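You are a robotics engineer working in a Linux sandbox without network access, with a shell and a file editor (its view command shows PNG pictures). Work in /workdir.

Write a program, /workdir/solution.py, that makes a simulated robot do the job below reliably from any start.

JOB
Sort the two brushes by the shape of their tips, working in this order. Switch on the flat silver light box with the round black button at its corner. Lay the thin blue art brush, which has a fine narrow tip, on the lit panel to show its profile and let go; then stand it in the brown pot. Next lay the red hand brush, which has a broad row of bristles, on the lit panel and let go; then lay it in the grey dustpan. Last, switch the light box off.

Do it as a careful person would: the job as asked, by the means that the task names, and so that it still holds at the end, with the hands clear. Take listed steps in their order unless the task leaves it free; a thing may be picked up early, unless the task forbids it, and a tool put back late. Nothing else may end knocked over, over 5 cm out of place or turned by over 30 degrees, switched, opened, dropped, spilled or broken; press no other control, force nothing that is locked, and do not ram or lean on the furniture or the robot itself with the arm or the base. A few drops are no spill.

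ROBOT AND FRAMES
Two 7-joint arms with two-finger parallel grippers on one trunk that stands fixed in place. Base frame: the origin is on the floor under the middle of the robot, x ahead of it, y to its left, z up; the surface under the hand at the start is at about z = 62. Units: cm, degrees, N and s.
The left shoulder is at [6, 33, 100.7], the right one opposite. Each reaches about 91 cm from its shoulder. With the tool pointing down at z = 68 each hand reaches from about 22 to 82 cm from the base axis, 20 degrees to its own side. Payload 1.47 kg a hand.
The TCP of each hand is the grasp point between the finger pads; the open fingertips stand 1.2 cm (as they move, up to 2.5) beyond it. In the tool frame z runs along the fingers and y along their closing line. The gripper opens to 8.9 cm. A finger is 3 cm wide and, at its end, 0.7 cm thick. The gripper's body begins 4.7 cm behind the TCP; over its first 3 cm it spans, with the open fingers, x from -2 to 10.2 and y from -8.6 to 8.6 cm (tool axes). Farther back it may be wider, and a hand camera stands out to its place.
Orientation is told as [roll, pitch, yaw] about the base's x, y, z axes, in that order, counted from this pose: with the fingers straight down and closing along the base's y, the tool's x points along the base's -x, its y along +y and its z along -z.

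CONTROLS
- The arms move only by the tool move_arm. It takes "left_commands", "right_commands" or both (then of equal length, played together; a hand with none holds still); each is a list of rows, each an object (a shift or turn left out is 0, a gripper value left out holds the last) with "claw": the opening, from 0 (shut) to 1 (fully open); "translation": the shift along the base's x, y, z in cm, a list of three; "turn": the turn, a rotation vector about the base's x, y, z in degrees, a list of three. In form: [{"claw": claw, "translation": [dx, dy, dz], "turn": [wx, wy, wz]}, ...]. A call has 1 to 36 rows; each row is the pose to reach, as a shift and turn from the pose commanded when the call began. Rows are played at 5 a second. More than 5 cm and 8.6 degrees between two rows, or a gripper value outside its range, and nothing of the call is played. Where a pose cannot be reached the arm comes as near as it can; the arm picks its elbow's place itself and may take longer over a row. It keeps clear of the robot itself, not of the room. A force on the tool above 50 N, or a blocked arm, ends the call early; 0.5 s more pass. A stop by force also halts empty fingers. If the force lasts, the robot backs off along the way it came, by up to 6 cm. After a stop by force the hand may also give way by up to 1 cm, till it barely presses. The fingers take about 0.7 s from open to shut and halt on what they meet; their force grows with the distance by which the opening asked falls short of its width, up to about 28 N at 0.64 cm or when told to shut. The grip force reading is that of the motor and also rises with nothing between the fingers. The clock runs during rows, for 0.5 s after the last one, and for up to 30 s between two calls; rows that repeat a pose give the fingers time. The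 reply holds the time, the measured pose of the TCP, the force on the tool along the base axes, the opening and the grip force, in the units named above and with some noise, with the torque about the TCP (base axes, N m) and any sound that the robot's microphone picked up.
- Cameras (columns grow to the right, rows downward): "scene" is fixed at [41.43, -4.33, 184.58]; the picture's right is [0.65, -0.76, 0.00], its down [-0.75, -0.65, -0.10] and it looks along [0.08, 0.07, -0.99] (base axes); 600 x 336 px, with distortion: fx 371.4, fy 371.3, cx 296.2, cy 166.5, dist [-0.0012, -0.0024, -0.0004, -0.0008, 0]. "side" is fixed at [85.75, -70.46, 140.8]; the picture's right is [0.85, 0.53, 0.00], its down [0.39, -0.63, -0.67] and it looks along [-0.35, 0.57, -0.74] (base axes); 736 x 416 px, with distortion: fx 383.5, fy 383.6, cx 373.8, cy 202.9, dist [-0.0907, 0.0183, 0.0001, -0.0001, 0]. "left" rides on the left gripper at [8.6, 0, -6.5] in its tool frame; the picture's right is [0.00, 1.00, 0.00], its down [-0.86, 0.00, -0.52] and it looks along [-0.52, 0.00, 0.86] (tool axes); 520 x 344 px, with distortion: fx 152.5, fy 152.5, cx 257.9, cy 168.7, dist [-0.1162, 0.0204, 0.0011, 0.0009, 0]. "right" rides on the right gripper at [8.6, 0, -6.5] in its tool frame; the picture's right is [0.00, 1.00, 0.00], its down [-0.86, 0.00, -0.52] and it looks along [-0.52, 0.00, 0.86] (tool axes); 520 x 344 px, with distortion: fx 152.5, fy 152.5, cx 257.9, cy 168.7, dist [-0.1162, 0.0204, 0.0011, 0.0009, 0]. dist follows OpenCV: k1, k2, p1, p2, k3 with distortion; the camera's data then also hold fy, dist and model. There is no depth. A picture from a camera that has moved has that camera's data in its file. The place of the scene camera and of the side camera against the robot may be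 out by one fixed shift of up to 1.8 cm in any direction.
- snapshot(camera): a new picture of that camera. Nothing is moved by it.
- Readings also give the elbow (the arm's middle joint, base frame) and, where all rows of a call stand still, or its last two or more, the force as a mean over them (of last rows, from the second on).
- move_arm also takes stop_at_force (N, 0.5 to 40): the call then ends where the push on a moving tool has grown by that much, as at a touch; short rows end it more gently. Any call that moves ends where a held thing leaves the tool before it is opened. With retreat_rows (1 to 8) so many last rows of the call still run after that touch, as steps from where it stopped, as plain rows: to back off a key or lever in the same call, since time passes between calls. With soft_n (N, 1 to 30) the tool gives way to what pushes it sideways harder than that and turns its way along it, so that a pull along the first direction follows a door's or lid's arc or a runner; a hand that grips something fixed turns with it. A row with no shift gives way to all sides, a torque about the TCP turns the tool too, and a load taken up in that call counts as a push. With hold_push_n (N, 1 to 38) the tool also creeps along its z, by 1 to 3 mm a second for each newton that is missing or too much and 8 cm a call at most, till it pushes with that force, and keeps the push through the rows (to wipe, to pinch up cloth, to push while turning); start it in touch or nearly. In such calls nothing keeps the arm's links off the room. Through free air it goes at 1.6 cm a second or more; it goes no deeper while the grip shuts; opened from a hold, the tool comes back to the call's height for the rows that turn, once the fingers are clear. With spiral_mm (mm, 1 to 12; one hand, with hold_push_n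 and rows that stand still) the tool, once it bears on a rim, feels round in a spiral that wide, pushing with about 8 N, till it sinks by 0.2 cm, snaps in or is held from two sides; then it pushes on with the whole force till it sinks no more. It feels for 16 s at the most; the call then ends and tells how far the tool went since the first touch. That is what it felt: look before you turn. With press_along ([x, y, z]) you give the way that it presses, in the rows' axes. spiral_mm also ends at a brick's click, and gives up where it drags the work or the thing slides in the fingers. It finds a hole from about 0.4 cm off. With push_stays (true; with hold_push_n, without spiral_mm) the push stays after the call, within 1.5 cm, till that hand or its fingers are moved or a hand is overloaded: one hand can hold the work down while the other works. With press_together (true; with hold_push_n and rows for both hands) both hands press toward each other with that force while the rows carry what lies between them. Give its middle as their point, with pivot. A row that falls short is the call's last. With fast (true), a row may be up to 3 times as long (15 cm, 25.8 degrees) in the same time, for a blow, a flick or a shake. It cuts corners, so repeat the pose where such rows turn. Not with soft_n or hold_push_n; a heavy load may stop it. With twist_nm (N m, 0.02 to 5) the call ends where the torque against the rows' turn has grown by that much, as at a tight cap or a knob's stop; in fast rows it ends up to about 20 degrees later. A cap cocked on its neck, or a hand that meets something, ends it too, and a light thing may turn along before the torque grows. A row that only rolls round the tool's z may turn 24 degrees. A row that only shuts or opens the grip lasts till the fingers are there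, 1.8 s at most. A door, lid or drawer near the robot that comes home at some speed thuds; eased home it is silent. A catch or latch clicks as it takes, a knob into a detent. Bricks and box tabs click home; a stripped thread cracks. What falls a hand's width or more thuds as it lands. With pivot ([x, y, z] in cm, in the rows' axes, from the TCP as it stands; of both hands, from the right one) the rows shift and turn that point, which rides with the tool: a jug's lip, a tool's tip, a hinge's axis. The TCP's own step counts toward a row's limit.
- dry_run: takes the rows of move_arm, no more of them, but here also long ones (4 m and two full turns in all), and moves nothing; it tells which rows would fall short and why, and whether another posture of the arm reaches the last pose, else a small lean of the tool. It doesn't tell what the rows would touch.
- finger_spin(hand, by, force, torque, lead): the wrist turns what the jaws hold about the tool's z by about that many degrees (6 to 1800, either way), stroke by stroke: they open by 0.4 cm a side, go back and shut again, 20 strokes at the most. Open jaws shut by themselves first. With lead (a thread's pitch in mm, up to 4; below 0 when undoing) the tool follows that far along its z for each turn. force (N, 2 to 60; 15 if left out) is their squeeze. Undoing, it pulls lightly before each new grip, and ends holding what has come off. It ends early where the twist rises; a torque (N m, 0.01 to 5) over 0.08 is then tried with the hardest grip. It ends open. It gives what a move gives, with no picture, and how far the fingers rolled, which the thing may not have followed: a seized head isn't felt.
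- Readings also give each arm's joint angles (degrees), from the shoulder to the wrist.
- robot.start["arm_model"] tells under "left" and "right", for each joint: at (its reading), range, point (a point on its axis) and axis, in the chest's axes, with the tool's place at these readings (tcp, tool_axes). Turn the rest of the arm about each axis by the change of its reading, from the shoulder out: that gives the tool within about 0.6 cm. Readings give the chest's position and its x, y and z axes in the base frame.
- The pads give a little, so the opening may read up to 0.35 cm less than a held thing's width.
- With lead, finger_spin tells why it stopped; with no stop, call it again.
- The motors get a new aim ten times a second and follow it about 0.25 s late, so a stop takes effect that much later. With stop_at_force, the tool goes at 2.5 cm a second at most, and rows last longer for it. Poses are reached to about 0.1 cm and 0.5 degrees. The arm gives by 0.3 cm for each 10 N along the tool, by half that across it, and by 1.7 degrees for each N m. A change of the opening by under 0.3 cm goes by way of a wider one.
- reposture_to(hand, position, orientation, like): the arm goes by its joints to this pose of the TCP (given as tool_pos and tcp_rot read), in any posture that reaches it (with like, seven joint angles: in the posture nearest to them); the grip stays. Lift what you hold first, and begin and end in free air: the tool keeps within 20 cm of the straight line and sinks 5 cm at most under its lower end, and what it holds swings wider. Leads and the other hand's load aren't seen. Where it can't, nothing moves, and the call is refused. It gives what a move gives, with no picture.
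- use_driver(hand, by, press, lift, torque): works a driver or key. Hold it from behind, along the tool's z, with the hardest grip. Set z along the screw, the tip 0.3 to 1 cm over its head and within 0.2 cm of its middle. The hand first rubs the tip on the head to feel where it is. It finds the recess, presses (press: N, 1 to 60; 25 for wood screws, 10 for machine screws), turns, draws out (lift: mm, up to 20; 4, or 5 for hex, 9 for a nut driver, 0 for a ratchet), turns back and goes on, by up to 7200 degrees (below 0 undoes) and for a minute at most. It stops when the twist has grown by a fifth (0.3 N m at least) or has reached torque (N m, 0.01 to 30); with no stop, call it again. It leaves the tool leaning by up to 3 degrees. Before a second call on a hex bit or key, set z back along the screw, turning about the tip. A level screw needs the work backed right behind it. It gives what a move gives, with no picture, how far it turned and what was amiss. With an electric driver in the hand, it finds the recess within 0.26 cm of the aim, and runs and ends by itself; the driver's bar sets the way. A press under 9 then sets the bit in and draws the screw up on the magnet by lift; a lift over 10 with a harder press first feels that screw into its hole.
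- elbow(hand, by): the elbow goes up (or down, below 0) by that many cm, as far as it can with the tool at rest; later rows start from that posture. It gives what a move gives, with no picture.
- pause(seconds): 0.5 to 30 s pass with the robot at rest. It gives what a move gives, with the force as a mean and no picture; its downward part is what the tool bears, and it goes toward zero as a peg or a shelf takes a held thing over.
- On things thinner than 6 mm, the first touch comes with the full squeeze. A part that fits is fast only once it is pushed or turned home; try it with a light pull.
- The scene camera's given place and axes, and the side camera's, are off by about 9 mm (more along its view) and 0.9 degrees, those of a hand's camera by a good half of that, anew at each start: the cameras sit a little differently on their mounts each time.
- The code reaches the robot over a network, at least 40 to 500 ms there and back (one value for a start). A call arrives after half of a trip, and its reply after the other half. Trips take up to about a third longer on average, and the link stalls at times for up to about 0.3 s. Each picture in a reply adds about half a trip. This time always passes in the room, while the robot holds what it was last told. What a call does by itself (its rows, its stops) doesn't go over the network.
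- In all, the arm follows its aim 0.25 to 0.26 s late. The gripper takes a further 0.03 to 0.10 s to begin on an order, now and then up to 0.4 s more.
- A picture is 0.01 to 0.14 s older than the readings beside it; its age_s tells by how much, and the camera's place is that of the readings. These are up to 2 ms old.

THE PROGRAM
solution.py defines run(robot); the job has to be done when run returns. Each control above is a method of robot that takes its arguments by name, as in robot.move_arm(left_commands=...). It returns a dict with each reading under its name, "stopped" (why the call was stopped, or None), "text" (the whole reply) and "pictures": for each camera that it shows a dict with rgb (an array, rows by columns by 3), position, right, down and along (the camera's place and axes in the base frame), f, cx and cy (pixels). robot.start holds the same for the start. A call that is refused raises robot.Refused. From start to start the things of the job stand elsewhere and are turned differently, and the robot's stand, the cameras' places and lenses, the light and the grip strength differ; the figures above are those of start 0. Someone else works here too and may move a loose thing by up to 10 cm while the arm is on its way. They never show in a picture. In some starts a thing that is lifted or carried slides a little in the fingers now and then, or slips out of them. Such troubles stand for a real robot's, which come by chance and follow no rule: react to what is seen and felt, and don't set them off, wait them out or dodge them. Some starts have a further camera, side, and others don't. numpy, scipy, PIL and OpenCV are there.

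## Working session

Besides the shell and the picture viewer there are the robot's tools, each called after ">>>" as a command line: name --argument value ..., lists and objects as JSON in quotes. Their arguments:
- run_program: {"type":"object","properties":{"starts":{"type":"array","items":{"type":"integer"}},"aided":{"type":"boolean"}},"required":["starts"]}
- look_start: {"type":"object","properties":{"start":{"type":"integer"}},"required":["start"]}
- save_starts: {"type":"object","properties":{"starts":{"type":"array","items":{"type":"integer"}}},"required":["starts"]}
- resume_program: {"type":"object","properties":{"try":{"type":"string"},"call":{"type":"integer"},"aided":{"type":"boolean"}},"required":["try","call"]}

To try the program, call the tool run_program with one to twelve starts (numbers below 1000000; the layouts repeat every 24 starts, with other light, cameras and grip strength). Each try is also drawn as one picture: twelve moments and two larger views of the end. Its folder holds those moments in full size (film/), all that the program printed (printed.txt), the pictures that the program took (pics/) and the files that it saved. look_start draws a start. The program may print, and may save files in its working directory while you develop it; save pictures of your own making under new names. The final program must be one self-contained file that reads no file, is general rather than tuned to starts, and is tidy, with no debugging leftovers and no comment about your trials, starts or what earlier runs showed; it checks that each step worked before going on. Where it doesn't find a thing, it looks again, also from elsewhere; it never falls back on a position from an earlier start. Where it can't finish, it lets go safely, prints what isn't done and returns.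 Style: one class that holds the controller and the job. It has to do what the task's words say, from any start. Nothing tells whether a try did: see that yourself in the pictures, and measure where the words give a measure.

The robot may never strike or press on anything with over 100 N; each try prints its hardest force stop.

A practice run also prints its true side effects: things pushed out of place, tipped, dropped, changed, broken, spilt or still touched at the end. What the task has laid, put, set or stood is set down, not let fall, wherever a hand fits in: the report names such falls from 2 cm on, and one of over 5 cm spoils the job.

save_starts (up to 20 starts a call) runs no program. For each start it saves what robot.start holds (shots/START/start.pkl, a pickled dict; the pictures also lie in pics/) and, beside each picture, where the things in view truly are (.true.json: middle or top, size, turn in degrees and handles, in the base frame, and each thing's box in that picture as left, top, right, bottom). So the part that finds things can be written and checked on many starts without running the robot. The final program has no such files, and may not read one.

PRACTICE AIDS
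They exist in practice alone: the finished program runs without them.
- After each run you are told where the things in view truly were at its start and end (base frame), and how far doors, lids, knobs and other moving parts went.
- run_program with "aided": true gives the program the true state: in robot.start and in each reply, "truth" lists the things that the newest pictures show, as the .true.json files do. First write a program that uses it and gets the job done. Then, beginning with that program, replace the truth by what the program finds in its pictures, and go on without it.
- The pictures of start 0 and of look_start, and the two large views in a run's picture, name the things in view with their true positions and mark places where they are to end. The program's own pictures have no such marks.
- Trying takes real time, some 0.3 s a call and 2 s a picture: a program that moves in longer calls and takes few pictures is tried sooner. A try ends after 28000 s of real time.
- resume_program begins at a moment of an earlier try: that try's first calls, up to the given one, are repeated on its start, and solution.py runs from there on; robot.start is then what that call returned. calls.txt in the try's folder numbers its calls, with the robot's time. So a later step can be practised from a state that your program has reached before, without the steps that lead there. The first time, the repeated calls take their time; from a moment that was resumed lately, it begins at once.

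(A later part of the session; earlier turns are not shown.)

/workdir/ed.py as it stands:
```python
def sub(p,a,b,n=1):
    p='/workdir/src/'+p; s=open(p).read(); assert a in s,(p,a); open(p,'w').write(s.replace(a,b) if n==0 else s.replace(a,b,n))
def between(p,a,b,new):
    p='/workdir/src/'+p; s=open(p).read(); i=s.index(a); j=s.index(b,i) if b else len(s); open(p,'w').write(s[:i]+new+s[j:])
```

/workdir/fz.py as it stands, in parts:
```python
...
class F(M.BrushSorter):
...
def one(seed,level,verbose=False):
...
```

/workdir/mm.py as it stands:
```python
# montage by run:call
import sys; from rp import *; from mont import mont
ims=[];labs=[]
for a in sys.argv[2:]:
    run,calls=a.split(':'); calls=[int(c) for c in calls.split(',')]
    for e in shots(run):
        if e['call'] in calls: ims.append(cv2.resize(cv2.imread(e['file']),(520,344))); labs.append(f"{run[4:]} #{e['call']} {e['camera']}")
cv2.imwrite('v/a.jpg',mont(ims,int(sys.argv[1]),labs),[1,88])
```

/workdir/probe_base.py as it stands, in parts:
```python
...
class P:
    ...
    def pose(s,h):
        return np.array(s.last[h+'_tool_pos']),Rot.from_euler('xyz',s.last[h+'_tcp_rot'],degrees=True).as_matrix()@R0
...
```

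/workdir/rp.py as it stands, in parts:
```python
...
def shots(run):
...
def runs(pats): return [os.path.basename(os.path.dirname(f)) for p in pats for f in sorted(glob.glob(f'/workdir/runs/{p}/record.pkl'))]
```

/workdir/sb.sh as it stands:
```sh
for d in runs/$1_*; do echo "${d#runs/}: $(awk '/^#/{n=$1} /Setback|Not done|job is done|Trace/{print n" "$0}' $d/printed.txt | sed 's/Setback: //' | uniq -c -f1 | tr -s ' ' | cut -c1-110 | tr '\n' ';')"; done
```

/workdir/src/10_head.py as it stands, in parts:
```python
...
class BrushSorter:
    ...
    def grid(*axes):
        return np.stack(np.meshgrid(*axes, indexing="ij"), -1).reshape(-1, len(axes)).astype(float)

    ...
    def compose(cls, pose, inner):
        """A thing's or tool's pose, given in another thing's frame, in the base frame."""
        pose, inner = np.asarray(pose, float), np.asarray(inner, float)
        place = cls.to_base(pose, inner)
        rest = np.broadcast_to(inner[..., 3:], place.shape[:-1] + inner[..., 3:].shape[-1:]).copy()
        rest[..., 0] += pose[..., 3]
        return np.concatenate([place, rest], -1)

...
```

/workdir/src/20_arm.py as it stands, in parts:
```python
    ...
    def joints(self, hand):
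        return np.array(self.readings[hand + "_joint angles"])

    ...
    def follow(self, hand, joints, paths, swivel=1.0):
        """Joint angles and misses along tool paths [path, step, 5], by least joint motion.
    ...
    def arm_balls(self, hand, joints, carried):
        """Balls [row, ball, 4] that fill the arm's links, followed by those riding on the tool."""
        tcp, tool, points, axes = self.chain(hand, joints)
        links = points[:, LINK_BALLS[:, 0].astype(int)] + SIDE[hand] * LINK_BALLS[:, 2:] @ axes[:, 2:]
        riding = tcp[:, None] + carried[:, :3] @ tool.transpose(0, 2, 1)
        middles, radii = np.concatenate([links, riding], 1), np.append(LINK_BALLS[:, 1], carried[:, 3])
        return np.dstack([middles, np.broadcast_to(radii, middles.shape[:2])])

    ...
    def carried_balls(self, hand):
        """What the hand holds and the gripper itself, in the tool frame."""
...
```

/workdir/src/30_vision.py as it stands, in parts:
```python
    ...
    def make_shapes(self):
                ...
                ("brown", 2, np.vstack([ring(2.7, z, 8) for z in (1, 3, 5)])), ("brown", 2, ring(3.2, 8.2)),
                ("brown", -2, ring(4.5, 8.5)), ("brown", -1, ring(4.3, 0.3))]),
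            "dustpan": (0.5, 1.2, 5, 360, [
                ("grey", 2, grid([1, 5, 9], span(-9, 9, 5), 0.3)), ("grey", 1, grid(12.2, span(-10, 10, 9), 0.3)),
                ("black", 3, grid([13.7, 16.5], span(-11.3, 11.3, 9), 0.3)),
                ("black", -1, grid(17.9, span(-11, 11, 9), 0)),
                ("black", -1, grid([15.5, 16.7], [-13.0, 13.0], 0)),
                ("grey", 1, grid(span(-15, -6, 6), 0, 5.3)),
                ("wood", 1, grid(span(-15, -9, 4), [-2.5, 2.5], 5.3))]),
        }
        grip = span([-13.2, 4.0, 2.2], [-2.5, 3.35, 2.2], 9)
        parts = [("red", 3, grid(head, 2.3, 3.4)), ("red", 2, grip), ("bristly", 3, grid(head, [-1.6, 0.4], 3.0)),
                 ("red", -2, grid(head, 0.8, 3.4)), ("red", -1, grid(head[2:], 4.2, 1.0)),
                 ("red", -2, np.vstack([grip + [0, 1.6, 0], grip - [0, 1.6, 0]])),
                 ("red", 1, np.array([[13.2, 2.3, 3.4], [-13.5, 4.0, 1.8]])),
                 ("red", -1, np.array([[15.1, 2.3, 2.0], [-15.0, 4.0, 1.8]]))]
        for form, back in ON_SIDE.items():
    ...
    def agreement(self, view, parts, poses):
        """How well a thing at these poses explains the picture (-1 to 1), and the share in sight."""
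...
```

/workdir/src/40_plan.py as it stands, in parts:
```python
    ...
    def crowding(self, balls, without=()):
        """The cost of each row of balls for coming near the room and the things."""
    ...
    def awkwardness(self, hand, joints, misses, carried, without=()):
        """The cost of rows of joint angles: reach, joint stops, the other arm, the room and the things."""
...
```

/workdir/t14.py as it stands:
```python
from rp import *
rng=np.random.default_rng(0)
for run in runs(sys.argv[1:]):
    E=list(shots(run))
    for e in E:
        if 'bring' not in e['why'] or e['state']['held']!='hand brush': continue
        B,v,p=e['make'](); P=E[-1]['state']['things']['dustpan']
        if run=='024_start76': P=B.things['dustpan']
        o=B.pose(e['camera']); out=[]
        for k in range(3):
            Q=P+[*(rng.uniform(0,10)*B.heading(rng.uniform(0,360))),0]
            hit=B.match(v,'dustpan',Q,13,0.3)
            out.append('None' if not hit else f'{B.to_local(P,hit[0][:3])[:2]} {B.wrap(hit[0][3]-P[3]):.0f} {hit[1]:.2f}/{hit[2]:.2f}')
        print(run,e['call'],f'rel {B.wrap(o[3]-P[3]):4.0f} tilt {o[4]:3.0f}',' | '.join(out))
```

>>> run_program --starts '[76,82,83,84,85,86,87,88,89,90]'

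```text
start 76: the program ran to its end; ended at 227 s after 93 calls; force stops 0; side effects: none; picture: runs/025_start76/film.png
truly, at the start (base frame, cm): light box power button middle [63.0, -11.5, 64.2], slid to -0.0 (shut 0.0, open 0.2); art brush middle [47.8, 23.1, 62.5], turned -43.0 degrees; light box top top [77.9, 5.0, 64.2], turned -90.0 degrees; brush water pot middle [53.7, 37.9, 66.2], turned -107.0 degrees; hand brush middle [51.0, -1.9, 65.9], turned -90.0 degrees; dustpan middle [57.0, -34.6, 65.2], turned 16.0 degrees; paper blending stump middle [71.0, 38.0, 62.7], turned -90.0 degrees; desk lamp middle [85.5, 35.0, 84.8], turned -65.0 degrees; light box middle [77.0, 5.0, 63.1], turned -90.0 degrees
truly, at the end (base frame, cm): art brush middle [53.5, 41.6, 71.9], turned 91.0 degrees; light box top top [77.9, 5.0, 64.2], turned -90.0 degrees; brush water pot middle [53.7, 37.9, 66.2], turned -107.0 degrees; hand brush middle [60.9, -29.6, 66.3], turned -95.0 degrees; dustpan middle [57.0, -34.6, 65.2], turned 16.0 degrees
truly, parts that move: light box power button slides from 0 (shut) to 2 (open) mm: -0 at the start, -0 to 1.3 on the way, -0 at the end; top plan chest drawer slides from 0 (shut) to 613 (open) mm: 0 at the start, 0 to 0 on the way, 0 at the end; second plan chest drawer slides from 0 (shut) to 613 (open) mm: 0 at the start, 0 to 0 on the way, 0 at the end; third plan chest drawer slides from 0 (shut) to 613 (open) mm: 0 at the start, 0 to 0 on the way, 0 at the end; fourth plan chest drawer slides from 0 (shut) to 613 (open) mm: 0 at the start, 0 to 0 on the way, 0 at the end; desk lamp switch slides from 0 (shut) to 2 (open) mm: -0 at the start, -0 to -0 on the way, -0 at the end

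start 82: the program ran to its end; ended at 309 s after 112 calls; force stops 0; side effects: none; picture: runs/025_start82/film.png
truly, at the start (base frame, cm): light box power button middle [58.0, -6.5, 64.2], slid to -0.0 (shut 0.0, open 0.2); art brush middle [40.6, 29.9, 62.5], turned -87.0 degrees; light box top top [72.9, 10.0, 64.2], turned -90.0 degrees; brush water pot middle [41.9, 52.7, 66.2], turned 157.0 degrees; hand brush middle [46.0, 3.1, 65.9], turned -90.0 degrees; dustpan middle [64.2, -27.0, 65.2], turned 0.0 degrees; desk lamp middle [80.5, 40.0, 84.8], turned -65.0 degrees; paper blending stump middle [66.0, 43.0, 62.7], turned -90.0 degrees
truly, at the end (base frame, cm): light box power button middle [58.0, -6.5, 64.2], slid to -0.0 (shut 0.0, open 0.2); art brush middle [40.4, 56.1, 71.9], turned 110.0 degrees; light box top top [72.9, 10.0, 64.2], turned -90.0 degrees; brush water pot middle [41.9, 52.7, 66.2], turned 157.0 degrees; hand brush middle [69.2, -23.5, 66.3], turned -110.0 degrees; dustpan middle [64.2, -27.0, 65.2], turned 0.0 degrees; cotton rag middle [38.5, -66.4, 80.3], its own corners [[26.5, -55.3, 80.3], [27.0, -76.9, 80.4], [48.9, -76.6, 80.3], [48.5, -55.1, 80.5]], 100% lying open
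truly, parts that move: light box power button slides from 0 (shut) to 2 (open) mm: -0 at the start, -0 to 1.3 on the way, -0 at the end; top plan chest drawer slides from 0 (shut) to 613 (open) mm: 0 at the start, 0 to 0 on the way, 0 at the end; second plan chest drawer slides from 0 (shut) to 613 (open) mm: 0 at the start, 0 to 0 on the way, 0 at the end; third plan chest drawer slides from 0 (shut) to 613 (open) mm: 0 at the start, 0 to 0 on the way, 0 at the end; fourth plan chest drawer slides from 0 (shut) to 613 (open) mm: 0 at the start, 0 to 0 on the way, 0 at the end; desk lamp switch slides from 0 (shut) to 2 (open) mm: -0 at the start, -0 to -0 on the way, -0 at the end

start 83: the program ran to its end; ended at 299 s after 119 calls; force stops 0; side effects: none; picture: runs/025_start83/film.png
truly, at the start (base frame, cm): light box power button middle [58.0, -6.5, 64.2], slid to -0.0 (shut 0.0, open 0.2); art brush middle [51.7, 15.5, 62.5], turned 87.0 degrees; light box top top [72.9, 10.0, 64.2], turned -90.0 degrees; brush water pot middle [41.4, 53.3, 66.2], turned -18.0 degrees; hand brush middle [46.0, 3.1, 65.9], turned -90.0 degrees; dustpan middle [61.6, -30.8, 65.2], turned -3.0 degrees
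truly, at the end (base frame, cm): light box power button middle [58.0, -6.5, 64.2], slid to -0.0 (shut 0.0, open 0.2); art brush middle [40.0, 56.7, 71.8], turned 111.0 degrees; light box top top [72.9, 10.0, 64.2], turned -90.0 degrees; brush water pot middle [41.4, 53.3, 66.2], turned -18.0 degrees; hand brush middle [67.0, -27.5, 66.3], turned -112.0 degrees; dustpan middle [61.6, -30.8, 65.2], turned -3.0 degrees
truly, parts that move: light box power button slides from 0 (shut) to 2 (open) mm: -0 at the start, -0 to 1.2 on the way, -0 at the end; top plan chest drawer slides from 0 (shut) to 613 (open) mm: 0 at the start, 0 to 0 on the way, 0 at the end; second plan chest drawer slides from 0 (shut) to 613 (open) mm: 0 at the start, 0 to 0 on the way, 0 at the end; third plan chest drawer slides from 0 (shut) to 613 (open) mm: 0 at the start, 0 to 0 on the way, 0 at the end; desk lamp switch slides from 0 (shut) to 2 (open) mm: -0 at the start, -0 to -0 on the way, -0 at the end; fourth plan chest drawer slides from 0 (shut) to 613 (open) mm: 0 at the start, 0 to 0 on the way, 0 at the end

start 84: the program ran to its end; ended at 288 s after 103 calls; force stops 0; side effects: none; picture: runs/025_start84/film.png
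truly, at the start (base frame, cm): light box power button middle [58.0, -16.5, 64.2], slid to -0.0 (shut 0.0, open 0.2); art brush middle [41.5, 6.3, 62.5], turned -93.0 degrees; light box top top [72.9, 0.0, 64.2], turned -90.0 degrees; brush water pot middle [48.2, 19.1, 66.2], turned 80.0 degrees; hand brush middle [46.0, -6.9, 65.9], turned -90.0 degrees; dustpan middle [67.2, -40.9, 65.2], turned 0.0 degrees; paper blending stump middle [66.0, 33.0, 62.7], turned -90.0 degrees; desk lamp middle [80.5, 30.0, 84.8], turned -65.0 degrees; light box middle [72.0, 0.0, 63.1], turned -90.0 degrees; top plan chest drawer middle [65.5, -3.0, 53.2], slid to 0.0 (shut 0.0, open 61.3)
truly, at the end (base frame, cm): light box power button middle [58.0, -16.5, 64.2], slid to -0.0 (shut 0.0, open 0.2); art brush middle [52.0, 19.3, 71.9], turned 11.0 degrees; light box top top [72.9, 0.0, 64.2], turned -90.0 degrees; brush water pot middle [48.2, 19.1, 66.2], turned 80.0 degrees; hand brush middle [72.7, -37.7, 66.3], turned -110.0 degrees; dustpan middle [67.2, -40.9, 65.2], turned 0.0 degrees
truly, parts that move: light box power button slides from 0 (shut) to 2 (open) mm: -0 at the start, -0 to 1.5 on the way, -0 at the end; top plan chest drawer slides from 0 (shut) to 613 (open) mm: 0 at the start, 0 to 0 on the way, 0 at the end; second plan chest drawer slides from 0 (shut) to 613 (open) mm: 0 at the start, 0 to 0 on the way, 0 at the end; third plan chest drawer slides from 0 (shut) to 613 (open) mm: 0 at the start, 0 to 0 on the way, 0 at the end; fourth plan chest drawer slides from 0 (shut) to 613 (open) mm: 0 at the start, 0 to 0 on the way, 0 at the end; desk lamp switch slides from 0 (shut) to 2 (open) mm: -0 at the start, -0 to -0 on the way, -0 at the end

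start 85: the program ran to its end; ended at 246 s after 91 calls; force stops 0; side effects: none; picture: runs/025_start85/film.png
truly, at the start (base frame, cm): light box power button middle [53.0, -11.5, 64.2], slid to -0.0 (shut 0.0, open 0.2); art brush middle [34.3, 25.5, 62.5], turned -89.0 degrees; light box top top [67.9, 5.0, 64.2], turned -90.0 degrees; brush water pot middle [47.0, 44.7, 66.2], turned 112.0 degrees; hand brush middle [45.5, -0.1, 65.9], turned -81.0 degrees; dustpan middle [53.7, -31.9, 65.2], turned 4.0 degrees; light box middle [67.0, 5.0, 63.1], turned -90.0 degrees; paper blending stump middle [61.0, 38.0, 62.7], turned -90.0 degrees; desk lamp middle [75.5, 35.0, 84.8], turned -65.0 degrees
truly, at the end (base frame, cm): light box power button middle [53.0, -11.5, 64.2], slid to -0.0 (shut 0.0, open 0.2); art brush middle [47.8, 48.3, 71.9], turned 81.0 degrees; light box top top [67.9, 5.0, 64.2], turned -90.0 degrees; brush water pot middle [47.0, 44.7, 66.2], turned 112.0 degrees; hand brush middle [58.0, -27.7, 66.3], turned -107.0 degrees; dustpan middle [53.7, -31.9, 65.2], turned 4.0 degrees
truly, parts that move: light box power button slides from 0 (shut) to 2 (open) mm: -0 at the start, -0 to 1.4 on the way, -0 at the end; top plan chest drawer slides from 0 (shut) to 613 (open) mm: 0 at the start, 0 to 0 on the way, 0 at the end; second plan chest drawer slides from 0 (shut) to 613 (open) mm: 0 at the start, 0 to 0 on the way, 0 at the end; third plan chest drawer slides from 0 (shut) to 613 (open) mm: 0 at the start, 0 to 0 on the way, 0 at the end; fourth plan chest drawer slides from 0 (shut) to 613 (open) mm: 0 at the start, 0 to 0 on the way, 0 at the end; desk lamp switch slides from 0 (shut) to 2 (open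) mm: -0 at the start, -0 to -0 on the way, -0 at the end

start 86: the program ran to its end; ended at 290 s after 109 calls; force stops 0; side effects: none; picture: runs/025_start86/film.png
truly, at the start (base frame, cm): light box power button middle [53.0, -16.5, 64.2], slid to -0.0 (shut 0.0, open 0.2); art brush middle [37.8, 21.8, 62.5], turned -135.0 degrees; light box top top [67.9, 0.0, 64.2], turned -90.0 degrees; brush water pot middle [42.2, 38.3, 66.2], turned -36.0 degrees; hand brush middle [36.2, -18.7, 65.9], turned 80.0 degrees; dustpan middle [65.1, -37.2, 65.2], turned -6.0 degrees; paper blending stump middle [61.0, 33.0, 62.7], turned -90.0 degrees; light box middle [67.0, 0.0, 63.1], turned -90.0 degrees; desk lamp middle [75.5, 30.0, 84.8], turned -65.0 degrees
truly, at the end (base frame, cm): light box power button middle [53.0, -16.5, 64.2], slid to -0.0 (shut 0.0, open 0.2); art brush middle [41.5, 41.9, 71.9], turned 98.0 degrees; light box top top [67.9, 0.0, 64.2], turned -90.0 degrees; brush water pot middle [42.2, 38.3, 66.2], turned -36.0 degrees; hand brush middle [71.8, -41.3, 66.3], turned 114.0 degrees; dustpan middle [65.1, -37.2, 65.2], turned -6.0 degrees
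truly, parts that move: light box power button slides from 0 (shut) to 2 (open) mm: -0 at the start, -0 to 1.5 on the way, -0 at the end; top plan chest drawer slides from 0 (shut) to 613 (open) mm: 0 at the start, 0 to 0 on the way, 0 at the end; second plan chest drawer slides from 0 (shut) to 613 (open) mm: 0 at the start, 0 to 0 on the way, 0 at the end; third plan chest drawer slides from 0 (shut) to 613 (open) mm: 0 at the start, 0 to 0 on the way, 0 at the end; desk lamp switch slides from 0 (shut) to 2 (open) mm: -0 at the start, -0 to -0 on the way, -0 at the end

start 87: the program ran to its end; ended at 211 s after 87 calls; force stops 0; side effects: none; picture: runs/025_start87/film.png
truly, at the start (base frame, cm): light box power button middle [32.9, -49.1, 64.2], slid to -0.0 (shut 0.0, open 0.2); art brush middle [37.8, -15.8, 62.5], turned -129.0 degrees; light box top top [55.1, -48.0, 64.2], turned -135.0 degrees; brush water pot middle [69.9, -6.8, 66.2], turned 50.0 degrees; hand brush middle [31.2, -33.9, 65.9], turned -135.0 degrees; dustpan middle [33.4, -80.6, 65.2], turned -50.0 degrees; cotton rag middle [-23.3, -77.7, 80.3], its own corners [[-23.9, -61.4, 80.3], [-38.8, -77.0, 80.4], [-23.1, -92.3, 80.3], [-8.2, -76.8, 80.5]], 100% lying open
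truly, at the end (base frame, cm): light box power button middle [32.9, -49.1, 64.2], slid to -0.0 (shut 0.0, open 0.2); art brush middle [73.7, -6.9, 71.8], turned -1.0 degrees; light box top top [55.1, -48.0, 64.2], turned -135.0 degrees; brush water pot middle [69.9, -6.8, 66.2], turned 50.0 degrees; hand brush middle [39.9, -81.8, 66.3], turned -161.0 degrees; dustpan middle [33.4, -80.6, 65.2], turned -50.0 degrees
truly, parts that move: light box power button slides from 0 (shut) to 2 (open) mm: -0 at the start, -0 to 1.5 on the way, -0 at the end; top plan chest drawer slides from 0 (shut) to 613 (open) mm: 0 at the start, 0 to 0 on the way, 0 at the end; second plan chest drawer slides from 0 (shut) to 613 (open) mm: 0 at the start, 0 to 0 on the way, 0 at the end; third plan chest drawer slides from 0 (shut) to 613 (open) mm: 0 at the start, 0 to 0 on the way, 0 at the end; desk lamp switch slides from 0 (shut) to 2 (open) mm: -0 at the start, -0 to -0 on the way, -0 at the end; fourth plan chest drawer slides from 0 (shut) to 613 (open) mm: 0 at the start, 0 to 0 on the way, 0 at the end

start 88: the program ran to its end; ended at 274 s after 100 calls; force stops 0; side effects: none; picture: runs/025_start88/film.png
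truly, at the start (base frame, cm): light box power button middle [53.0, -16.5, 64.2], slid to -0.0 (shut 0.0, open 0.2); art brush middle [35.8, 24.6, 62.5], turned -121.0 degrees; light box top top [67.9, 0.0, 64.2], turned -90.0 degrees; brush water pot middle [48.4, 38.0, 66.2], turned 19.0 degrees; hand brush middle [37.7, -4.0, 65.9], turned -99.0 degrees; dustpan middle [59.2, -37.0, 65.2], turned 0.0 degrees; paper blending stump middle [61.0, 33.0, 62.7], turned -90.0 degrees; desk lamp middle [75.5, 30.0, 84.8], turned -65.0 degrees; light box middle [67.0, 0.0, 63.1], turned -90.0 degrees
truly, at the end (base frame, cm): light box power button middle [53.0, -16.5, 64.2], slid to -0.0 (shut 0.0, open 0.2); art brush middle [49.8, 41.5, 71.9], turned 67.0 degrees; light box top top [67.9, 0.0, 64.2], turned -90.0 degrees; brush water pot middle [48.4, 38.0, 66.2], turned 19.0 degrees; hand brush middle [64.4, -33.5, 66.3], turned -110.0 degrees; dustpan middle [59.2, -37.0, 65.2], turned 0.0 degrees
truly, parts that move: light box power button slides from 0 (shut) to 2 (open) mm: -0 at the start, -0 to 1.5 on the way, -0 at the end; top plan chest drawer slides from 0 (shut) to 613 (open) mm: 0 at the start, 0 to 0 on the way, 0 at the end; second plan chest drawer slides from 0 (shut) to 613 (open) mm: 0 at the start, 0 to 0 on the way, 0 at the end; third plan chest drawer slides from 0 (shut) to 613 (open) mm: 0 at the start, 0 to 0 on the way, 0 at the end; desk lamp switch slides from 0 (shut) to 2 (open) mm: -0 at the start, -0 to -0 on the way, -0 at the end; fourth plan chest drawer slides from 0 (shut) to 613 (open) mm: 0 at the start, 0 to 0 on the way, 0 at the end

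start 89: the program ran to its end; ended at 240 s after 94 calls; force stops 0; side effects: none; picture: runs/025_start89/film.png
truly, at the start (base frame, cm): light box power button middle [58.0, -16.5, 64.2], slid to -0.0 (shut 0.0, open 0.2); art brush middle [51.8, 14.1, 62.5], turned -101.0 degrees; light box top top [72.9, 0.0, 64.2], turned -90.0 degrees; brush water pot middle [45.9, 32.6, 66.2], turned 96.0 degrees; hand brush middle [41.8, -4.5, 65.9], turned -86.0 degrees; dustpan middle [64.2, -37.0, 65.2], turned 0.0 degrees; light box middle [72.0, 0.0, 63.1], turned -90.0 degrees; paper blending stump middle [66.0, 33.0, 62.7], turned -90.0 degrees; desk lamp middle [80.5, 30.0, 84.8], turned -65.0 degrees
truly, at the end (base frame, cm): light box power button middle [58.0, -16.5, 64.2], slid to -0.0 (shut 0.0, open 0.2); art brush middle [49.5, 33.8, 71.8], turned 18.0 degrees; light box top top [72.9, 0.0, 64.2], turned -90.0 degrees; brush water pot middle [45.9, 32.6, 66.2], turned 96.0 degrees; hand brush middle [71.1, -34.0, 66.3], turned -121.0 degrees; dustpan middle [64.2, -37.0, 65.2], turned 0.0 degrees
truly, parts that move: light box power button slides from 0 (shut) to 2 (open) mm: -0 at the start, -0 to 1.4 on the way, -0 at the end; top plan chest drawer slides from 0 (shut) to 613 (open) mm: 0 at the start, 0 to 0 on the way, 0 at the end; second plan chest drawer slides from 0 (shut) to 613 (open) mm: 0 at the start, 0 to 0 on the way, 0 at the end; third plan chest drawer slides from 0 (shut) to 613 (open) mm: 0 at the start, 0 to 0 on the way, 0 at the end; desk lamp switch slides from 0 (shut) to 2 (open) mm: -0 at the start, -0 to -0 on the way, -0 at the end; fourth plan chest drawer slides from 0 (shut) to 613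 (open) mm: 0 at the start, 0 to 0 on the way, 0 at the end

start 90: the program ran to its end; ended at 228 s after 88 calls; force stops 0; side effects: none; picture: runs/025_start90/film.png
truly, at the start (base frame, cm): light box power button middle [63.0, -16.5, 64.2], slid to -0.0 (shut 0.0, open 0.2); art brush middle [44.8, 5.4, 62.5], turned 87.0 degrees; light box top top [77.9, 0.0, 64.2], turned -90.0 degrees; brush water pot middle [46.4, 39.3, 66.2], turned 12.0 degrees; hand brush middle [51.0, -6.9, 65.9], turned -90.0 degrees; dustpan middle [69.2, -37.0, 65.2], turned 0.0 degrees
truly, at the end (base frame, cm): light box power button middle [63.0, -16.5, 64.2], slid to -0.0 (shut 0.0, open 0.2); art brush middle [44.8, 42.7, 71.8], turned 114.0 degrees; light box top top [77.9, 0.0, 64.2], turned -90.0 degrees; brush water pot middle [46.4, 39.3, 66.2], turned 12.0 degrees; hand brush middle [74.2, -33.3, 66.3], turned -109.0 degrees; dustpan middle [69.2, -37.0, 65.2], turned 0.0 degrees
truly, parts that move: light box power button slides from 0 (shut) to 2 (open) mm: -0 at the start, -0 to 1.3 on the way, -0 at the end; top plan chest drawer slides from 0 (shut) to 613 (open) mm: 0 at the start, 0 to 0 on the way, 0 at the end; second plan chest drawer slides from 0 (shut) to 613 (open) mm: 0 at the start, 0 to 0 on the way, 0 at the end; third plan chest drawer slides from 0 (shut) to 613 (open) mm: 0 at the start, 0 to 0 on the way, 0 at the end; desk lamp switch slides from 0 (shut) to 2 (open) mm: -0 at the start, -0 to -0 on the way, -0 at the end; fourth plan chest drawer slides from 0 (shut) to 613 (open) mm: 0 at the start, 0 to 0 on the way, 0 at the end
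```

```bash
cd /workdir && ./sb.sh 025; grep -h "in hand" runs/02[345]*/printed.txt | head -0; for r in 82 83 86; do echo == $r; grep -v "^   \(pot\|dustpan\|hand brush\): False" runs/025_start$r/printed.txt | grep -B12 -A3 "Setback" | cut -c1-170 | head -40; done
```

```text
025_start76:  1 #93 The job is done.;
025_start82:  1 #45 the art brush is not in the fingers; 1 #112 The job is done.;
025_start83:  1 #27 the art brush is not between the fingers; 1 #89 the dustpan is no longer where it was; 1 #119 The job is done.;
025_start84:  1 #23 the art brush is not between the fingers; 1 #103 The job is done.;
025_start85:  1 #91 The job is done.;
025_start86:  1 #44 the art brush is not in the fingers; 1 #109 The job is done.;
025_start87:  1 #87 The job is done.;
025_start88:  1 #22 the art brush is not between the fingers; 1 #100 The job is done.;
025_start89:  1 #57 the hand brush is not in the fingers; 1 #94 The job is done.;
025_start90:  1 #88 The job is done.;
== 82
#37 snap left
   art brush: True [ 65.3  12.4  64.2 272.1]  d0.6 sc [(0.96, 1.0), 0] 
#38 move l t95 p[65.47, 7.62, 75.41] r[-0.4, 21.8, -88.1] F[0.2, -0.4, 0.4] w3.05 q[36, 62, -12, 59, -9, 72, 124] 
#39 move l t101 p[65.36, 10.86, 67.08] r[-0.4, 21.8, -88.1] F[0.0, -0.7, 0.8] w3.05 q[34, 67, -12, 64, -9, 61, 125] stopped in row 23 (left hand): the force on the tool c
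#40 snap left
   between_fingers ['left', 'art brush'] -> True  (0.0s)
#41 move l t103 p[65.38, 10.86, 67.09] r[-0.3, 21.8, -88.1] F[0.1, 0.4, 0.0] w0.91 q[34, 67, -12, 64, -9, 61, 125] 
#42 move l t105 p[65.33, 10.85, 71.06] r[0.2, 22.0, -88.4] F[-0.7, 0.4, -0.1] w0.91 q[35, 61, -13, 67, -9, 63, 124] 
   plan_ending ['pot'] -> (np.float64(2.5507455900452025), array([ 41.4,  52.9,  75.6, 105. ,  56. ]))  (0.1s)
#43 move l t110 p[50.39, 18.27, 87.12] r[0.3, 5.7, -123.6] F[-0.4, 0.3, -0.2] w0.91 q[35, 6, -15, 127, -6, 45, 80] 
#44 move l t114 p[50.36, 18.2, 87.1] r[0.2, -40.0, 138.4] F[0.0, 0.3, -0.2] w0.91 q[27, 38, -4, 82, -9, 99, -16] 
#45 move l t118 p[46.65, 32.96, 87.15] r[0.3, -55.9, 105.1] F[1.6, 1.8, 0.2] w0.0 q[28, 22, -5, 116, -39, 86, -34] stopped in row 15 (left hand): the held thing left the 
Setback: the art brush is not in the fingers
#46 move l t121 p[47.06, 27.27, 89.0] r[-0.3, -0.2, 89.7] F[0.2, 0.5, 0.0] w8.89 q[17, -5, -9, 136, -1, 49, -81] 
#47 snap left
   art brush: True [ 45.5  37.4  62.  106.3]  d1.2 sc [(0.66, 1.0), 0] 
== 83
#20 snap left
   light box: True [72.2 10.2 62.  -0.1]  d1.0 sc [(0.74, 0.97), (1.0, 1.0)] 
   plan_grasp ['art brush', 'light box'] -> (np.float64(4.232021295584662), 'left', array([  6.3,  -0. ,   2.9, 180. ,  20. ]), 0)  (1.7s)
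#21 elbo l t38 p[61.38, 3.98, 83.94] r[0.2, -20.0, 30.1] F[-0.3, 1.0, -0.2] w8.88 q[50, 34, -20, 99, -10, 41, -109] 
#22 move l t43 p[47.71, 15.09, 83.88] r[-0.2, -20.1, 145.8] F[-0.4, 0.1, 0.1] w3.05 q[58, 26, -37, 109, 11, 70, -19] 
#23 move l t48 p[52.23, 26.33, 76.03] r[0.1, -20.1, -92.8] F[-0.8, 0.5, -0.2] w3.05 q[46, 31, -47, 125, 60, 51, 44] 
#24 snap left
   art brush: True [51.7 15.7 62.  87.5]  d0.8 sc [(0.47, 1.0)] 
#25 move l t51 p[51.98, 25.17, 73.26] r[0.0, -20.1, -92.3] F[-0.9, 0.7, -0.1] w3.05 q[45, 35, -43, 124, 65, 49, 42] 
#26 move l t56 p[51.91, 22.21, 64.86] r[0.0, -20.1, -92.3] F[0.0, -1.6, 0.2] w3.05 q[42, 47, -34, 119, 77, 45, 36] stopped in row 23 (left hand): the force on the tool ch
#27 snap left
   between_fingers ['left', 'art brush'] -> False  (0.0s)
Setback: the art brush is not between the fingers
#28 move l t58 p[51.9, 25.22, 73.2] r[0.0, -20.1, -92.3] F[0.1, 0.2, -0.5] w3.05 q[44, 34, -42, 125, 64, 48, 43] 
#29 elbo l t60 p[51.92, 25.21, 73.22] r[0.0, -20.1, -92.4] F[0.0, -0.6, 0.4] w3.05 q[28, 28, -24, 126, 54, 40, 48] 
#30 move l t63 p[51.79, 19.68, 89.02] r[0.1, -0.2, -90.0] F[0.3, 0.7, -0.7] w8.84 q[32, 7, -16, 122, 3, 51, 104] 
--
#82 snap right
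   hand brush: True [ 65.3  10.   64.2 269.4]  d0.7 sc [(0.99, 1.0), (0.69, 1.0), (0.74, 1.0), (0.78, 1.0)] 
#83 move r t202 p[65.23, 4.03, 79.32] r[-0.2, -15.0, 89.3] F[-0.6, 0.4, 0.5] w6.3 q[31, 52, -3, 72, 20, 51, 108] 
#84 move r t208 p[65.23, 6.45, 70.71] r[-0.2, -15.0, 89.3] F[-0.8, -0.2, 0.8] w6.3 q[32, 64, -2, 64, 20, 46, 108] 
#85 snap right
   between_fingers ['right', 'hand brush'] -> True  (0.0s)
#86 move r t209 p[65.24, 6.44, 70.71] r[-0.2, -15.0, 89.3] F[-0.7, 0.3, -0.1] w3.63 q[32, 64, -2, 64, 20, 46, 108] 
#87 move r t211 p[65.26, 6.42, 74.65] r[-0.1, -15.0, 89.3] F[-0.2, -0.7, -2.3] w3.63 q[32, 59, -3, 66, 20, 48, 109] 
   out_of_balance ['right'] -> False  (0.0s)
   plan_ending ['dustpan'] -> (np.float64(2.834339909474872), array([ 65.1, -31. ,  68.8, 786.6,  15. ]))  (0.1s)
#88 move r t216 p[65.06, -31.0, 76.75] r[0.2, -15.2, 66.6] F[0.4, 0.0, -3.4] w3.63 q[6, 36, -9, 103, 31, 39, 89] 
#89 snap right
Setback: the dustpan is no longer where it was
   plan_ending ['light box'] -> (np.float64(4.328301124155611), array([ 64.5,   6.4,  70.7, 809.5,  15. ]))  (1.1s)
#90 move r t222 p[64.55, 6.49, 78.72] r[-0.2, -15.1, 89.5] F[-0.1, -0.4, -2.5] w3.63 q[33, 54, -3, 69, 20, 51, 110] 
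#91 move r t227 p[64.59, 6.44, 70.71] r[0.0, -15.0, 89.5] F[0.1, 0.0, -1.9] w3.63 q[32, 62, -2, 67, 21, 45, 108] stopped in row 21 (right hand): the force on the tool cha
== 86
#35 move r t76 p[45.01, -33.02, 109.67] r[0.0, -0.1, -28.2] F[-0.9, 0.2, 0.0] w8.87 q[-13, -17, 10, 113, 3, 84, -155] 
#36 move l t81 p[58.18, 7.44, 109.63] r[0.0, 5.4, 79.1] F[-0.3, 0.8, -0.3] w3.04 q[17, 22, 9, 68, 2, 89, -75] 
#37 move l t85 p[58.27, 7.47, 109.6] r[-0.1, 17.1, -176.0] F[0.5, -0.7, 0.2] w3.04 q[28, 9, 1, 90, -10, 67, 36] 
#38 move l t90 p[62.49, -2.58, 78.2] r[0.1, 21.9, -132.9] F[0.2, -0.1, -0.4] w3.04 q[40, 50, -2, 75, -25, 55, 100] 
#39 snap left
   art brush: True [ 67.8   2.9  64.2 227. ]  d0.6 sc [(0.97, 1.0), 0] 
#40 move l t92 p[63.53, -1.74, 75.42] r[0.2, 21.8, -132.9] F[0.1, -0.5, 0.6] w3.04 q[39, 54, -3, 74, -25, 52, 100] 
#41 move l t98 p[65.7, 0.68, 67.08] r[0.1, 21.8, -132.9] F[-0.1, 0.1, 0.8] w3.04 q[37, 65, -4, 69, -25, 46, 100] stopped in row 23 (left hand): the force on the tool chan
#42 snap left
   between_fingers ['left', 'art brush'] -> True  (0.0s)
#43 move l t99 p[65.69, 0.66, 67.11] r[0.1, 21.8, -132.9] F[-0.4, -0.1, 0.6] w0.88 q[37, 65, -4, 69, -25, 46, 100] 
#44 move l t102 p[65.74, 0.64, 71.13] r[0.1, 21.8, -132.9] F[0.0, 0.2, 0.0] w0.0 q[37, 60, -4, 71, -25, 48, 98] stopped in row 7 (left hand): the held thing left the tool
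Setback: the art brush is not in the fingers
#45 move l t106 p[59.83, 9.01, 109.75] r[-0.2, 17.9, -167.2] F[0.7, 1.0, 0.5] w8.89 q[29, 11, 0, 87, -13, 69, 44] 
#46 move l t110 p[59.86, 9.03, 109.66] r[0.1, 6.3, 84.1] F[0.2, 0.4, -0.4] w8.89 q[14, 24, 10, 65, 2, 90, -72] 
#47 move l t115 p[44.89, 33.08, 109.76] r[0.0, 0.1, 27.9] F[-0.5, 0.3, 0.3] w8.89 q[-6, -17, 4, 113, 1, 84, -154] 
```

```bash
cd /workdir && cat > mv.sh <<'EOF'
# poses of the brush before and after each setback
for f in runs/$1_*/printed.txt; do awk -v F=$(basename $(dirname $f)) '/ brush: True/{if(w&&index($0,w)){print F, msg, "|", last[w], "->", $0; w=""} n=($1" brush"); last[n]=$0} /Setback.*brush/{w=$3" brush"; msg=$5" "$6" "$7}' $f | sed 's/ sc \[[^]]*\]//g; s/art brush: True//g; s/hand brush: True/H/g; s/  */ /g'; done
EOF
chmod +x mv.sh; ./mv.sh 023; ./mv.sh 024; ./mv.sh 025; python3 mm.py 2 025_start83:89; grep "dustpan: " runs/025_start83/printed.txt | grep True; OMP_NUM_THREADS=1 python3 t14.py 025_start83
```

```text
023_start68 is not between | [ 69.2 5.7 64.2 241.4] d0.6 -> [ 66.5 -3.5 64.2 243.9] d0.9 
023_start69 is not between | [ 60.1 6.7 64.2 271.4] d0.6 -> [ 66. 6.3 64.2 292.5] d1.0 
023_start72 is not between | [46.3 25.5 62. 81.4] d0.6 -> [ 37.8 25.8 62. 105. ] d1.1 
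023_start73 is not in | [37.8 31.1 62. 90.6] d0.6 -> [ 71.7 4.6 64.2 134.7] d0.9 
024_start76 is not in | H [ 70.2 5.1 64.2 269.1] d0.8 -> H [ 39.1 -23.3 62. 269.4] brush on its back d2.4 
024_start76 was not found | H [ 39.1 -23.3 62. 269.4] brush on its back d2.4 -> H [ 39.1 -20.5 62. 252.9] brush on its back d2.4 
024_start76 was not found | H [ 39.1 -20.5 62. 252.9] brush on its back d2.4 -> H [ 38.8 -22.6 62. 261.9] brush on its back d2.3 
024_start79 is not between | [44.4 23.9 62. 46.6] d0.6 -> [46.4 18.3 62. 35.6] d1.1 
024_start81 is not between | [ 70.8 6.2 64.2 118.6] d0.6 -> [ 76.7 5.4 64.2 107.5] d1.1 
024_start81 is not in | [ 77.6 5.7 64.2 136. ] d0.6 -> [ 77.3 5.9 64.2 135.5] d0.9 
025_start82 is not in | [ 65.3 12.4 64.2 272.1] d0.6 -> [ 45.5 37.4 62. 106.3] d1.2 
025_start83 is not between | [51.7 15.7 62. 87.5] d0.8 -> [49.3 22.4 62. 89.1] d1.0 
025_start84 is not between | [ 42.2 5.1 62. 267.5] d0.6 -> [ 40.3 13.6 62. 266. ] d1.1 
025_start86 is not in | [ 67.8 2.9 64.2 227. ] d0.6 -> [ 67.9 3. 64.2 227.6] d0.9 
025_start88 is not between | [ 35.9 24.5 62. 239.3] d0.6 -> [ 39.6 21.5 62. 248.2] d0.9 
025_start89 is not in | H [ 41.8 -4.8 62. 273.4] d1.0 -> H [ 47.2 -2. 62. 272.5] d0.9 
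   dustpan: True [ 61.3 -31.4  62.  356.6]  d1.5 sc [(0.97, 1.0), (0.74, 1.0), (0.99, 1.0)] 
   dustpan: True [ 61.3 -31.4  62.  356.6]  d1.5 sc [(0.97, 1.0), (0.81, 1.0), (0.94, 1.0)] 
   dustpan: True [ 62.  -31.1  62.  357.5]  d1.0 sc [(0.89, 1.0)] 
   dustpan: True [ 61.5 -30.9  62.  357.2]  d0.7 sc [(0.86, 1.0)] 
   dustpan: True [ 61.5 -31.   62.  357.3]  d0.7 sc [(0.86, 1.0)] 
025_start83 89 rel   69 tilt  15 None | None | None
```

View /workdir/v/a.jpg

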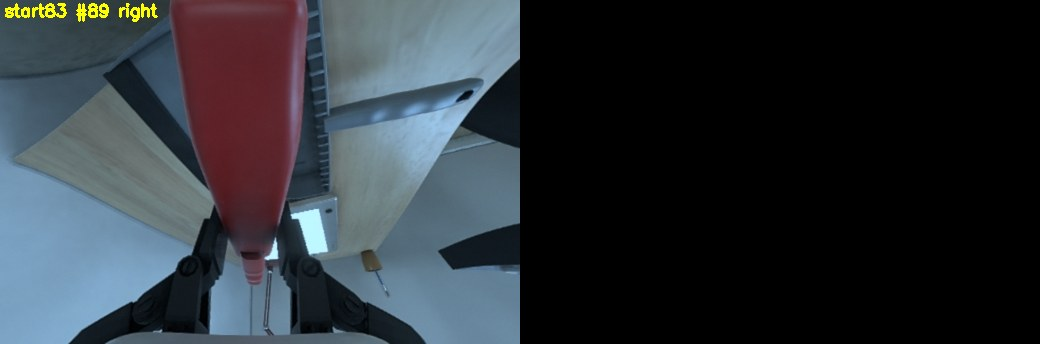

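```bash
cd /workdir && cat > t15.py <<'EOF'
from rp import *
for run in runs(sys.argv[1:]):
    E=list(shots(run))
    for e in E:
        if 'bring' not in e['why'] or e['state']['held']!='hand brush': continue
        B,v,p=e['make'](); P=E[-1]['state']['things']['dustpan']; least,*_,parts=B.shapes['dustpan']
        parts=parts+[('grey',-1,parts[-1][2]),('grey',-1,B.grid(np.linspace(-15,-9,4),[-3,3],5.3))]
        poses=B.compose(P,B.grid(np.linspace(-1,1,9),np.linspace(-1,1,9),0,np.linspace(-2,2,5))); s,sh=B.agreement(v,parts,poses); i=s.argmax()
        per=[B.agreement(v,[pt],poses[i:i+1]) for pt in parts]
        print(run[-7:],e['call'],' '.join(f'{a[0]:5.2f}/{b[0]:.2f}' for a,b in per))
EOF
OMP_NUM_THREADS=1 python3 t15.py '025*' 023_start66 023_start71 023_start73 022_start67; head -20 es.py; head -20 ef.py
```

```text
start76 76  0.07/0.07  0.33/0.33  0.43/0.44  0.56/0.56  0.00/0.00  0.67/0.67  0.63/0.75  0.72/0.75  0.62/0.62
start76 79  0.10/0.10  0.22/0.22  0.33/0.33  0.44/0.44  0.50/0.50  0.81/0.81  0.46/0.88  0.87/0.88  0.73/0.75
start82 99  0.20/0.20  0.67/0.67  0.82/0.83  1.00/1.00  0.75/0.75  1.00/1.00 -0.31/1.00  1.00/1.00  1.00/1.00
start83 89  0.00/0.00  0.00/0.00  0.17/0.17  0.55/0.56  0.18/0.50  1.00/1.00 -0.07/1.00  0.92/1.00  0.92/1.00
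start84 88  0.00/0.27  0.66/0.89  0.94/0.94  1.00/1.00  0.38/0.50  0.96/1.00  0.40/1.00  0.89/1.00  0.92/1.00
start85 77  0.16/0.16  0.78/0.78  0.83/0.83  0.89/0.89  0.49/0.50  1.00/1.00  0.36/1.00  0.93/1.00  0.95/1.00
start86 95  0.18/0.28  0.78/0.78  0.94/0.94  1.00/1.00  0.75/0.75  0.96/1.00 -0.36/1.00  0.95/1.00  0.87/1.00
start87 74  0.33/0.33  1.00/1.00  0.99/1.00  1.00/1.00  1.00/1.00  1.00/1.00  1.00/1.00  1.00/1.00  1.00/1.00
start88 86  0.13/0.13  0.78/0.78  0.87/0.89  1.00/1.00  0.50/0.50  1.00/1.00  0.29/1.00  0.89/1.00  0.97/1.00
start89 81  0.27/0.27  0.78/0.78  0.92/0.94  0.89/1.00  0.75/0.75  0.87/1.00  0.99/1.00  1.00/1.00  1.00/1.00
start90 74  0.00/0.00  0.11/0.11  0.52/0.56  0.88/0.88  0.50/0.50  0.79/0.83 -0.34/1.00  1.00/1.00  1.00/1.00
start66 75  0.00/0.00  0.11/0.11  0.52/0.53  0.78/0.78  0.50/0.50  1.00/1.00 -0.17/1.00  1.00/1.00  0.99/1.00
start71 72  0.07/0.07  0.33/0.33  0.54/0.56  0.82/0.89  0.00/0.00  0.79/0.83  0.02/0.62  0.62/0.62  0.49/0.50
start71 82  0.00/0.00  0.33/0.33  0.53/0.53  0.78/0.78  0.50/0.50  1.00/1.00  0.88/0.88  0.88/0.88  0.88/0.88
start73 85  0.00/0.00  0.27/0.27  0.64/0.64  0.89/0.89  0.50/0.50  1.00/1.00  0.21/1.00  0.94/1.00  0.95/1.00
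start67 74  0.13/0.13  0.56/0.56  0.19/0.56  0.67/0.67  0.50/0.50  1.00/1.00  1.00/1.00  1.00/1.00  1.00/1.00
start67 76  0.27/0.27  0.67/0.67  0.27/0.67  0.78/0.78  0.50/0.50  1.00/1.00  1.00/1.00  1.00/1.00  1.00/1.00
import pickle,sys,numpy as np
rows=pickle.load(open(f'/tmp/ev_{sys.argv[1]}.pkl','rb'))
def show(r): print(r[0][4:],r[1],r[2][:1],r[3][:16],'d%.0f sc%.2f sh%.2f rel%.2f'%(r[4],r[5],r[6],r[5]/r[6]),'err %.1f %.1f %.0f z%.1f fit %.2f %.2f'%r[7:13])
for lo,hi in ((0,25),(25,45),(45,80),(80,200)):
    rs=[r for r in rows if lo<=r[4]<hi and r[6]>=0.4]
    if not rs: continue
    ok=lambda r: np.hypot(r[7],r[8])<1.2+r[4]*0.03 and abs(r[9])<12
    g=np.array([[r[5]/r[6],r[6],abs(r[7]),abs(r[8]),abs(r[9])] for r in rs if ok(r)]); b=[r for r in rs if not ok(r)]
    print(f'== {lo}-{hi}: good {len(g)} bad {len(b)}  rel share dx dy ang fit lead')
    if len(g): print(np.percentile(g,[0,10,90,100],axis=0).round(2))
    for r in sorted(b,key=lambda r:-r[5]/r[6])[:int(sys.argv[2])]: show(r)
# forms of the hand brush on recorded runs
import sys; from rp import *
name='hand brush'; F=M.LOOKS_ONCE_HANDLED[name]; rows=[]; seen=set()
for run in runs(sys.argv[1:]):
    for e in shots(run):
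        if e['state']['held']==name or e['camera']=='scene' and e['call']<10: continue
        T=true_pose(e,name)
        if T is None or name not in e['state']['things'] or 'desk' not in e['state']['things']: continue
        o=np.array(e['readings'].get(e['camera']+'_tool_pos',[0,0,0])); key=(run,e['camera'],*np.round(o/3),*np.round(T[:2]))
        if key in seen or np.linalg.norm(o[:2]-T[:2])>14 or o[2]<T[2]+8: continue
        seen.add(key)
        B,v,p=e['make'](); B.things[name]=np.array([T[0]+2,T[1]-3,62,0]); out=[]
        for f in F:
            h=B.spot(v,name,f,13,0.45); out.append(h)
        if not any(out): print(run,e['call'],T[4],'NONE'); continue
        k=max(range(4),key=lambda i:-9 if not out[i] else out[i][1]-0.05*0.7/out[i][2]**3); h=out[k]
        err=B.to_local(np.array([T[0],T[1],T[2],T[3]]),h[0][:3])
        ok=(k==0 and T[4]<30) or (k==1 and T[4]>150) or (k>1 and 60<T[4]<130)
        print(run[4:],e['call'],f'tilt {T[4]:.0f}',k,'' if ok else 'WRONG',err,f'{B.wrap(h[0][3]-T[3]):.0f}',[(round(x[1],2),round(x[2],2)) if x else 0 for x in out])
```

```bash
cd /workdir && python3 - <<'EOF'
from ed import *
sub('30_vision.py','("wood", 1, grid(span(-15, -9, 4), [-2.5, 2.5], 5.3))]),','("grey", -1, grid(span(-15, -9, 4), [-2.5, 2.5], 5.3))]),')
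EOF
cat > fs.sh <<'EOF'
cd /workdir; cat f1.txt f2.txt > f0.txt; echo "ok $(grep -c '^[0-9]* ok' f0.txt) of $(wc -l < f0.txt)"; grep "FAIL\|\['\|short\|no clear\|no way\|Error\|well within\|still" f0.txt | sed 's/  */ /g; s/\.\]/]/g; s/\. / /g; s/art brush/A/g; s/hand brush/H/g' | cut -c1-${W:-350}; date
EOF
chmod +x fs.sh; ./fs.sh
```

```text
ok 50 of 50
506 ok wall 4.4 calls 88 sw 32 el 6 re 0/0 #74 right arm fell short 46s
511 ok wall 13.0 calls 92 sw 42 el 7 re 1/0 ['arms@53 -3.0 r travel<rest<approach [36 32 82 46 56] [ 45 33 110 28 -0] balls (np.int64(9), np.int64(32), np.int64(43))'] 14s
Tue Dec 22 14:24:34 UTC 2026
```

```bash
cd /workdir && cat > t16.py <<'EOF'
import fz,sys,numpy as np
from fz import *
seed,level,lo,hi=map(int,sys.argv[1:5])
route=F.route
def r(B,h,goal):
    c=route(B,h,goal)
    if lo<=B.calls<=hi:
        cs=np.vstack([B.pose(h),c]); part=np.linspace(0,1,9)[1:,None]; path=(cs[:-1,None]*(1-part)+cs[1:,None]*part).reshape(-1,5)
        q,m=B.follow(h,B.joints(h),path[None]); balls=B.arm_balls(h,q[0],B.carried_balls(h))
        tot=B.awkwardness(h,q[0],0.3*m[0],B.carried_balls(h))
        print('#',B.calls,h,B.held,cs.round(),B.joints(h).round(),q[0,-1].round(),'\ntot',tot.round().astype(int),file=sys.stderr)
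        for n in B.things:
            k=B.crowding(balls,[m for m in B.things if m!=n])
            if k.max()>1: print(n,k.round().astype(int),file=sys.stderr)
    return c
F.route=r; one(seed,level)
EOF
OMP_NUM_THREADS=1 python3 t16.py 511 2 45 54; grep "^#[0-9]* move" runs/024_start79/printed.txt | sed -n 30,42p | cut -c1-130
```

```text
511 ok wall 13.0  calls 92 sw 42 el 7 re 1/0 ['arms@53 -3.0 r travel<rest<approach [36. 32. 82. 46. 56.] [ 45.  33. 110.  28.  -0.] balls (np.int64(9), np.int64(32), np.int64(43))']  21s
#50 move l t118 p[41.66, 38.26, 86.17] r[0.1, -56.0, 104.8] F[0.1, 1.1, -0.8] w0.92 q[14, 12, 5, 131, -46, 80, -30] 
#51 move l t124 p[41.66, 38.24, 75.9] r[0.1, -56.0, 104.7] F[0.0, 0.4, 0.2] w0.92 q[14, 28, 3, 129, -50, 71, -20] stopped in row 2
#53 move l t125 p[41.68, 38.24, 75.91] r[0.1, -56.0, 104.8] F[0.3, -0.4, 0.2] w3.11 q[14, 28, 3, 129, -50, 71, -20] 
#54 move l t128 p[44.31, 28.59, 82.58] r[0.0, -56.0, 104.8] F[0.8, -0.6, 0.9] w3.11 q[20, 27, 9, 116, -40, 86, -24] 
#56 move l t135 p[46.37, -4.86, 80.25] r[-0.1, -0.2, 90.8] F[0.1, 0.3, -0.2] w6.32 q[22, 30, 24, 108, -17, 46, -35] 
#58 move l t138 p[46.03, -4.91, 77.33] r[-0.1, -0.2, 90.3] F[-0.1, 1.3, -0.1] w6.32 q[23, 33, 23, 108, -18, 42, -34] 
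#59 move l t143 p[46.09, -4.9, 68.24] r[-0.1, -0.2, 90.3] F[-0.2, -0.2, -0.7] w6.32 q[26, 45, 18, 106, -24, 33, -30] 
#61 move l t145 p[46.08, -4.93, 68.27] r[-0.1, -0.1, 90.3] F[-0.9, -0.6, -1.0] w3.61 q[26, 45, 18, 106, -24, 33, -30] 
#62 move l t147 p[46.08, -4.94, 72.38] r[0.0, -0.2, 90.3] F[0.4, -0.8, -2.0] w3.61 q[25, 39, 20, 108, -22, 37, -32] 
#64 move l t152 p[67.27, 1.69, 78.58] r[0.0, -0.2, 90.7] F[-0.2, 0.2, -2.0] w3.61 q[22, 57, 10, 61, -9, 63, -58] 
#65 move l t158 p[67.08, 1.68, 70.49] r[0.0, -0.1, 90.7] F[-0.3, 0.7, -2.0] w3.61 q[22, 65, 9, 61, -10, 55, -58] stopped in row 22
#66 move l t159 p[67.04, 1.66, 70.48] r[-0.1, -0.1, 90.7] F[-0.1, 0.0, -0.1] w6.34 q[22, 64, 9, 61, -10, 55, -58] 
#67 move l t161 p[67.09, 1.65, 82.32] r[-0.1, 0.0, 90.7] F[0.3, 0.1, -0.1] w6.34 q[21, 54, 10, 61, -9, 66, -58] # 52 right None [[ 36.  32.  82.  46.  56.]
 [ 36.  32. 126.  46.  56.]
 [ 36.   7. 126.   9.  28.]
 [ 45. -33. 126. -28.   0.]
 [ 45. -33. 110. -28.   0.]] [ 101.   54.  -34.  104.   28.  -20. -165.] [ 145.   20. -151.  113.    9.   85. -161.] 
tot [22  5  6  8 15 22 15 17 10  6  3  2  1  1  1  1  1  2  2  2  2  1  1  2  1  1  1  1  1  1  1  1]
art brush [17  0  0  0  0  0  0  0  0  0  0  0  0  0  0  0  0  0  0  0  0  0  0  0  0  0  0  0  0  0  0  0]
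```

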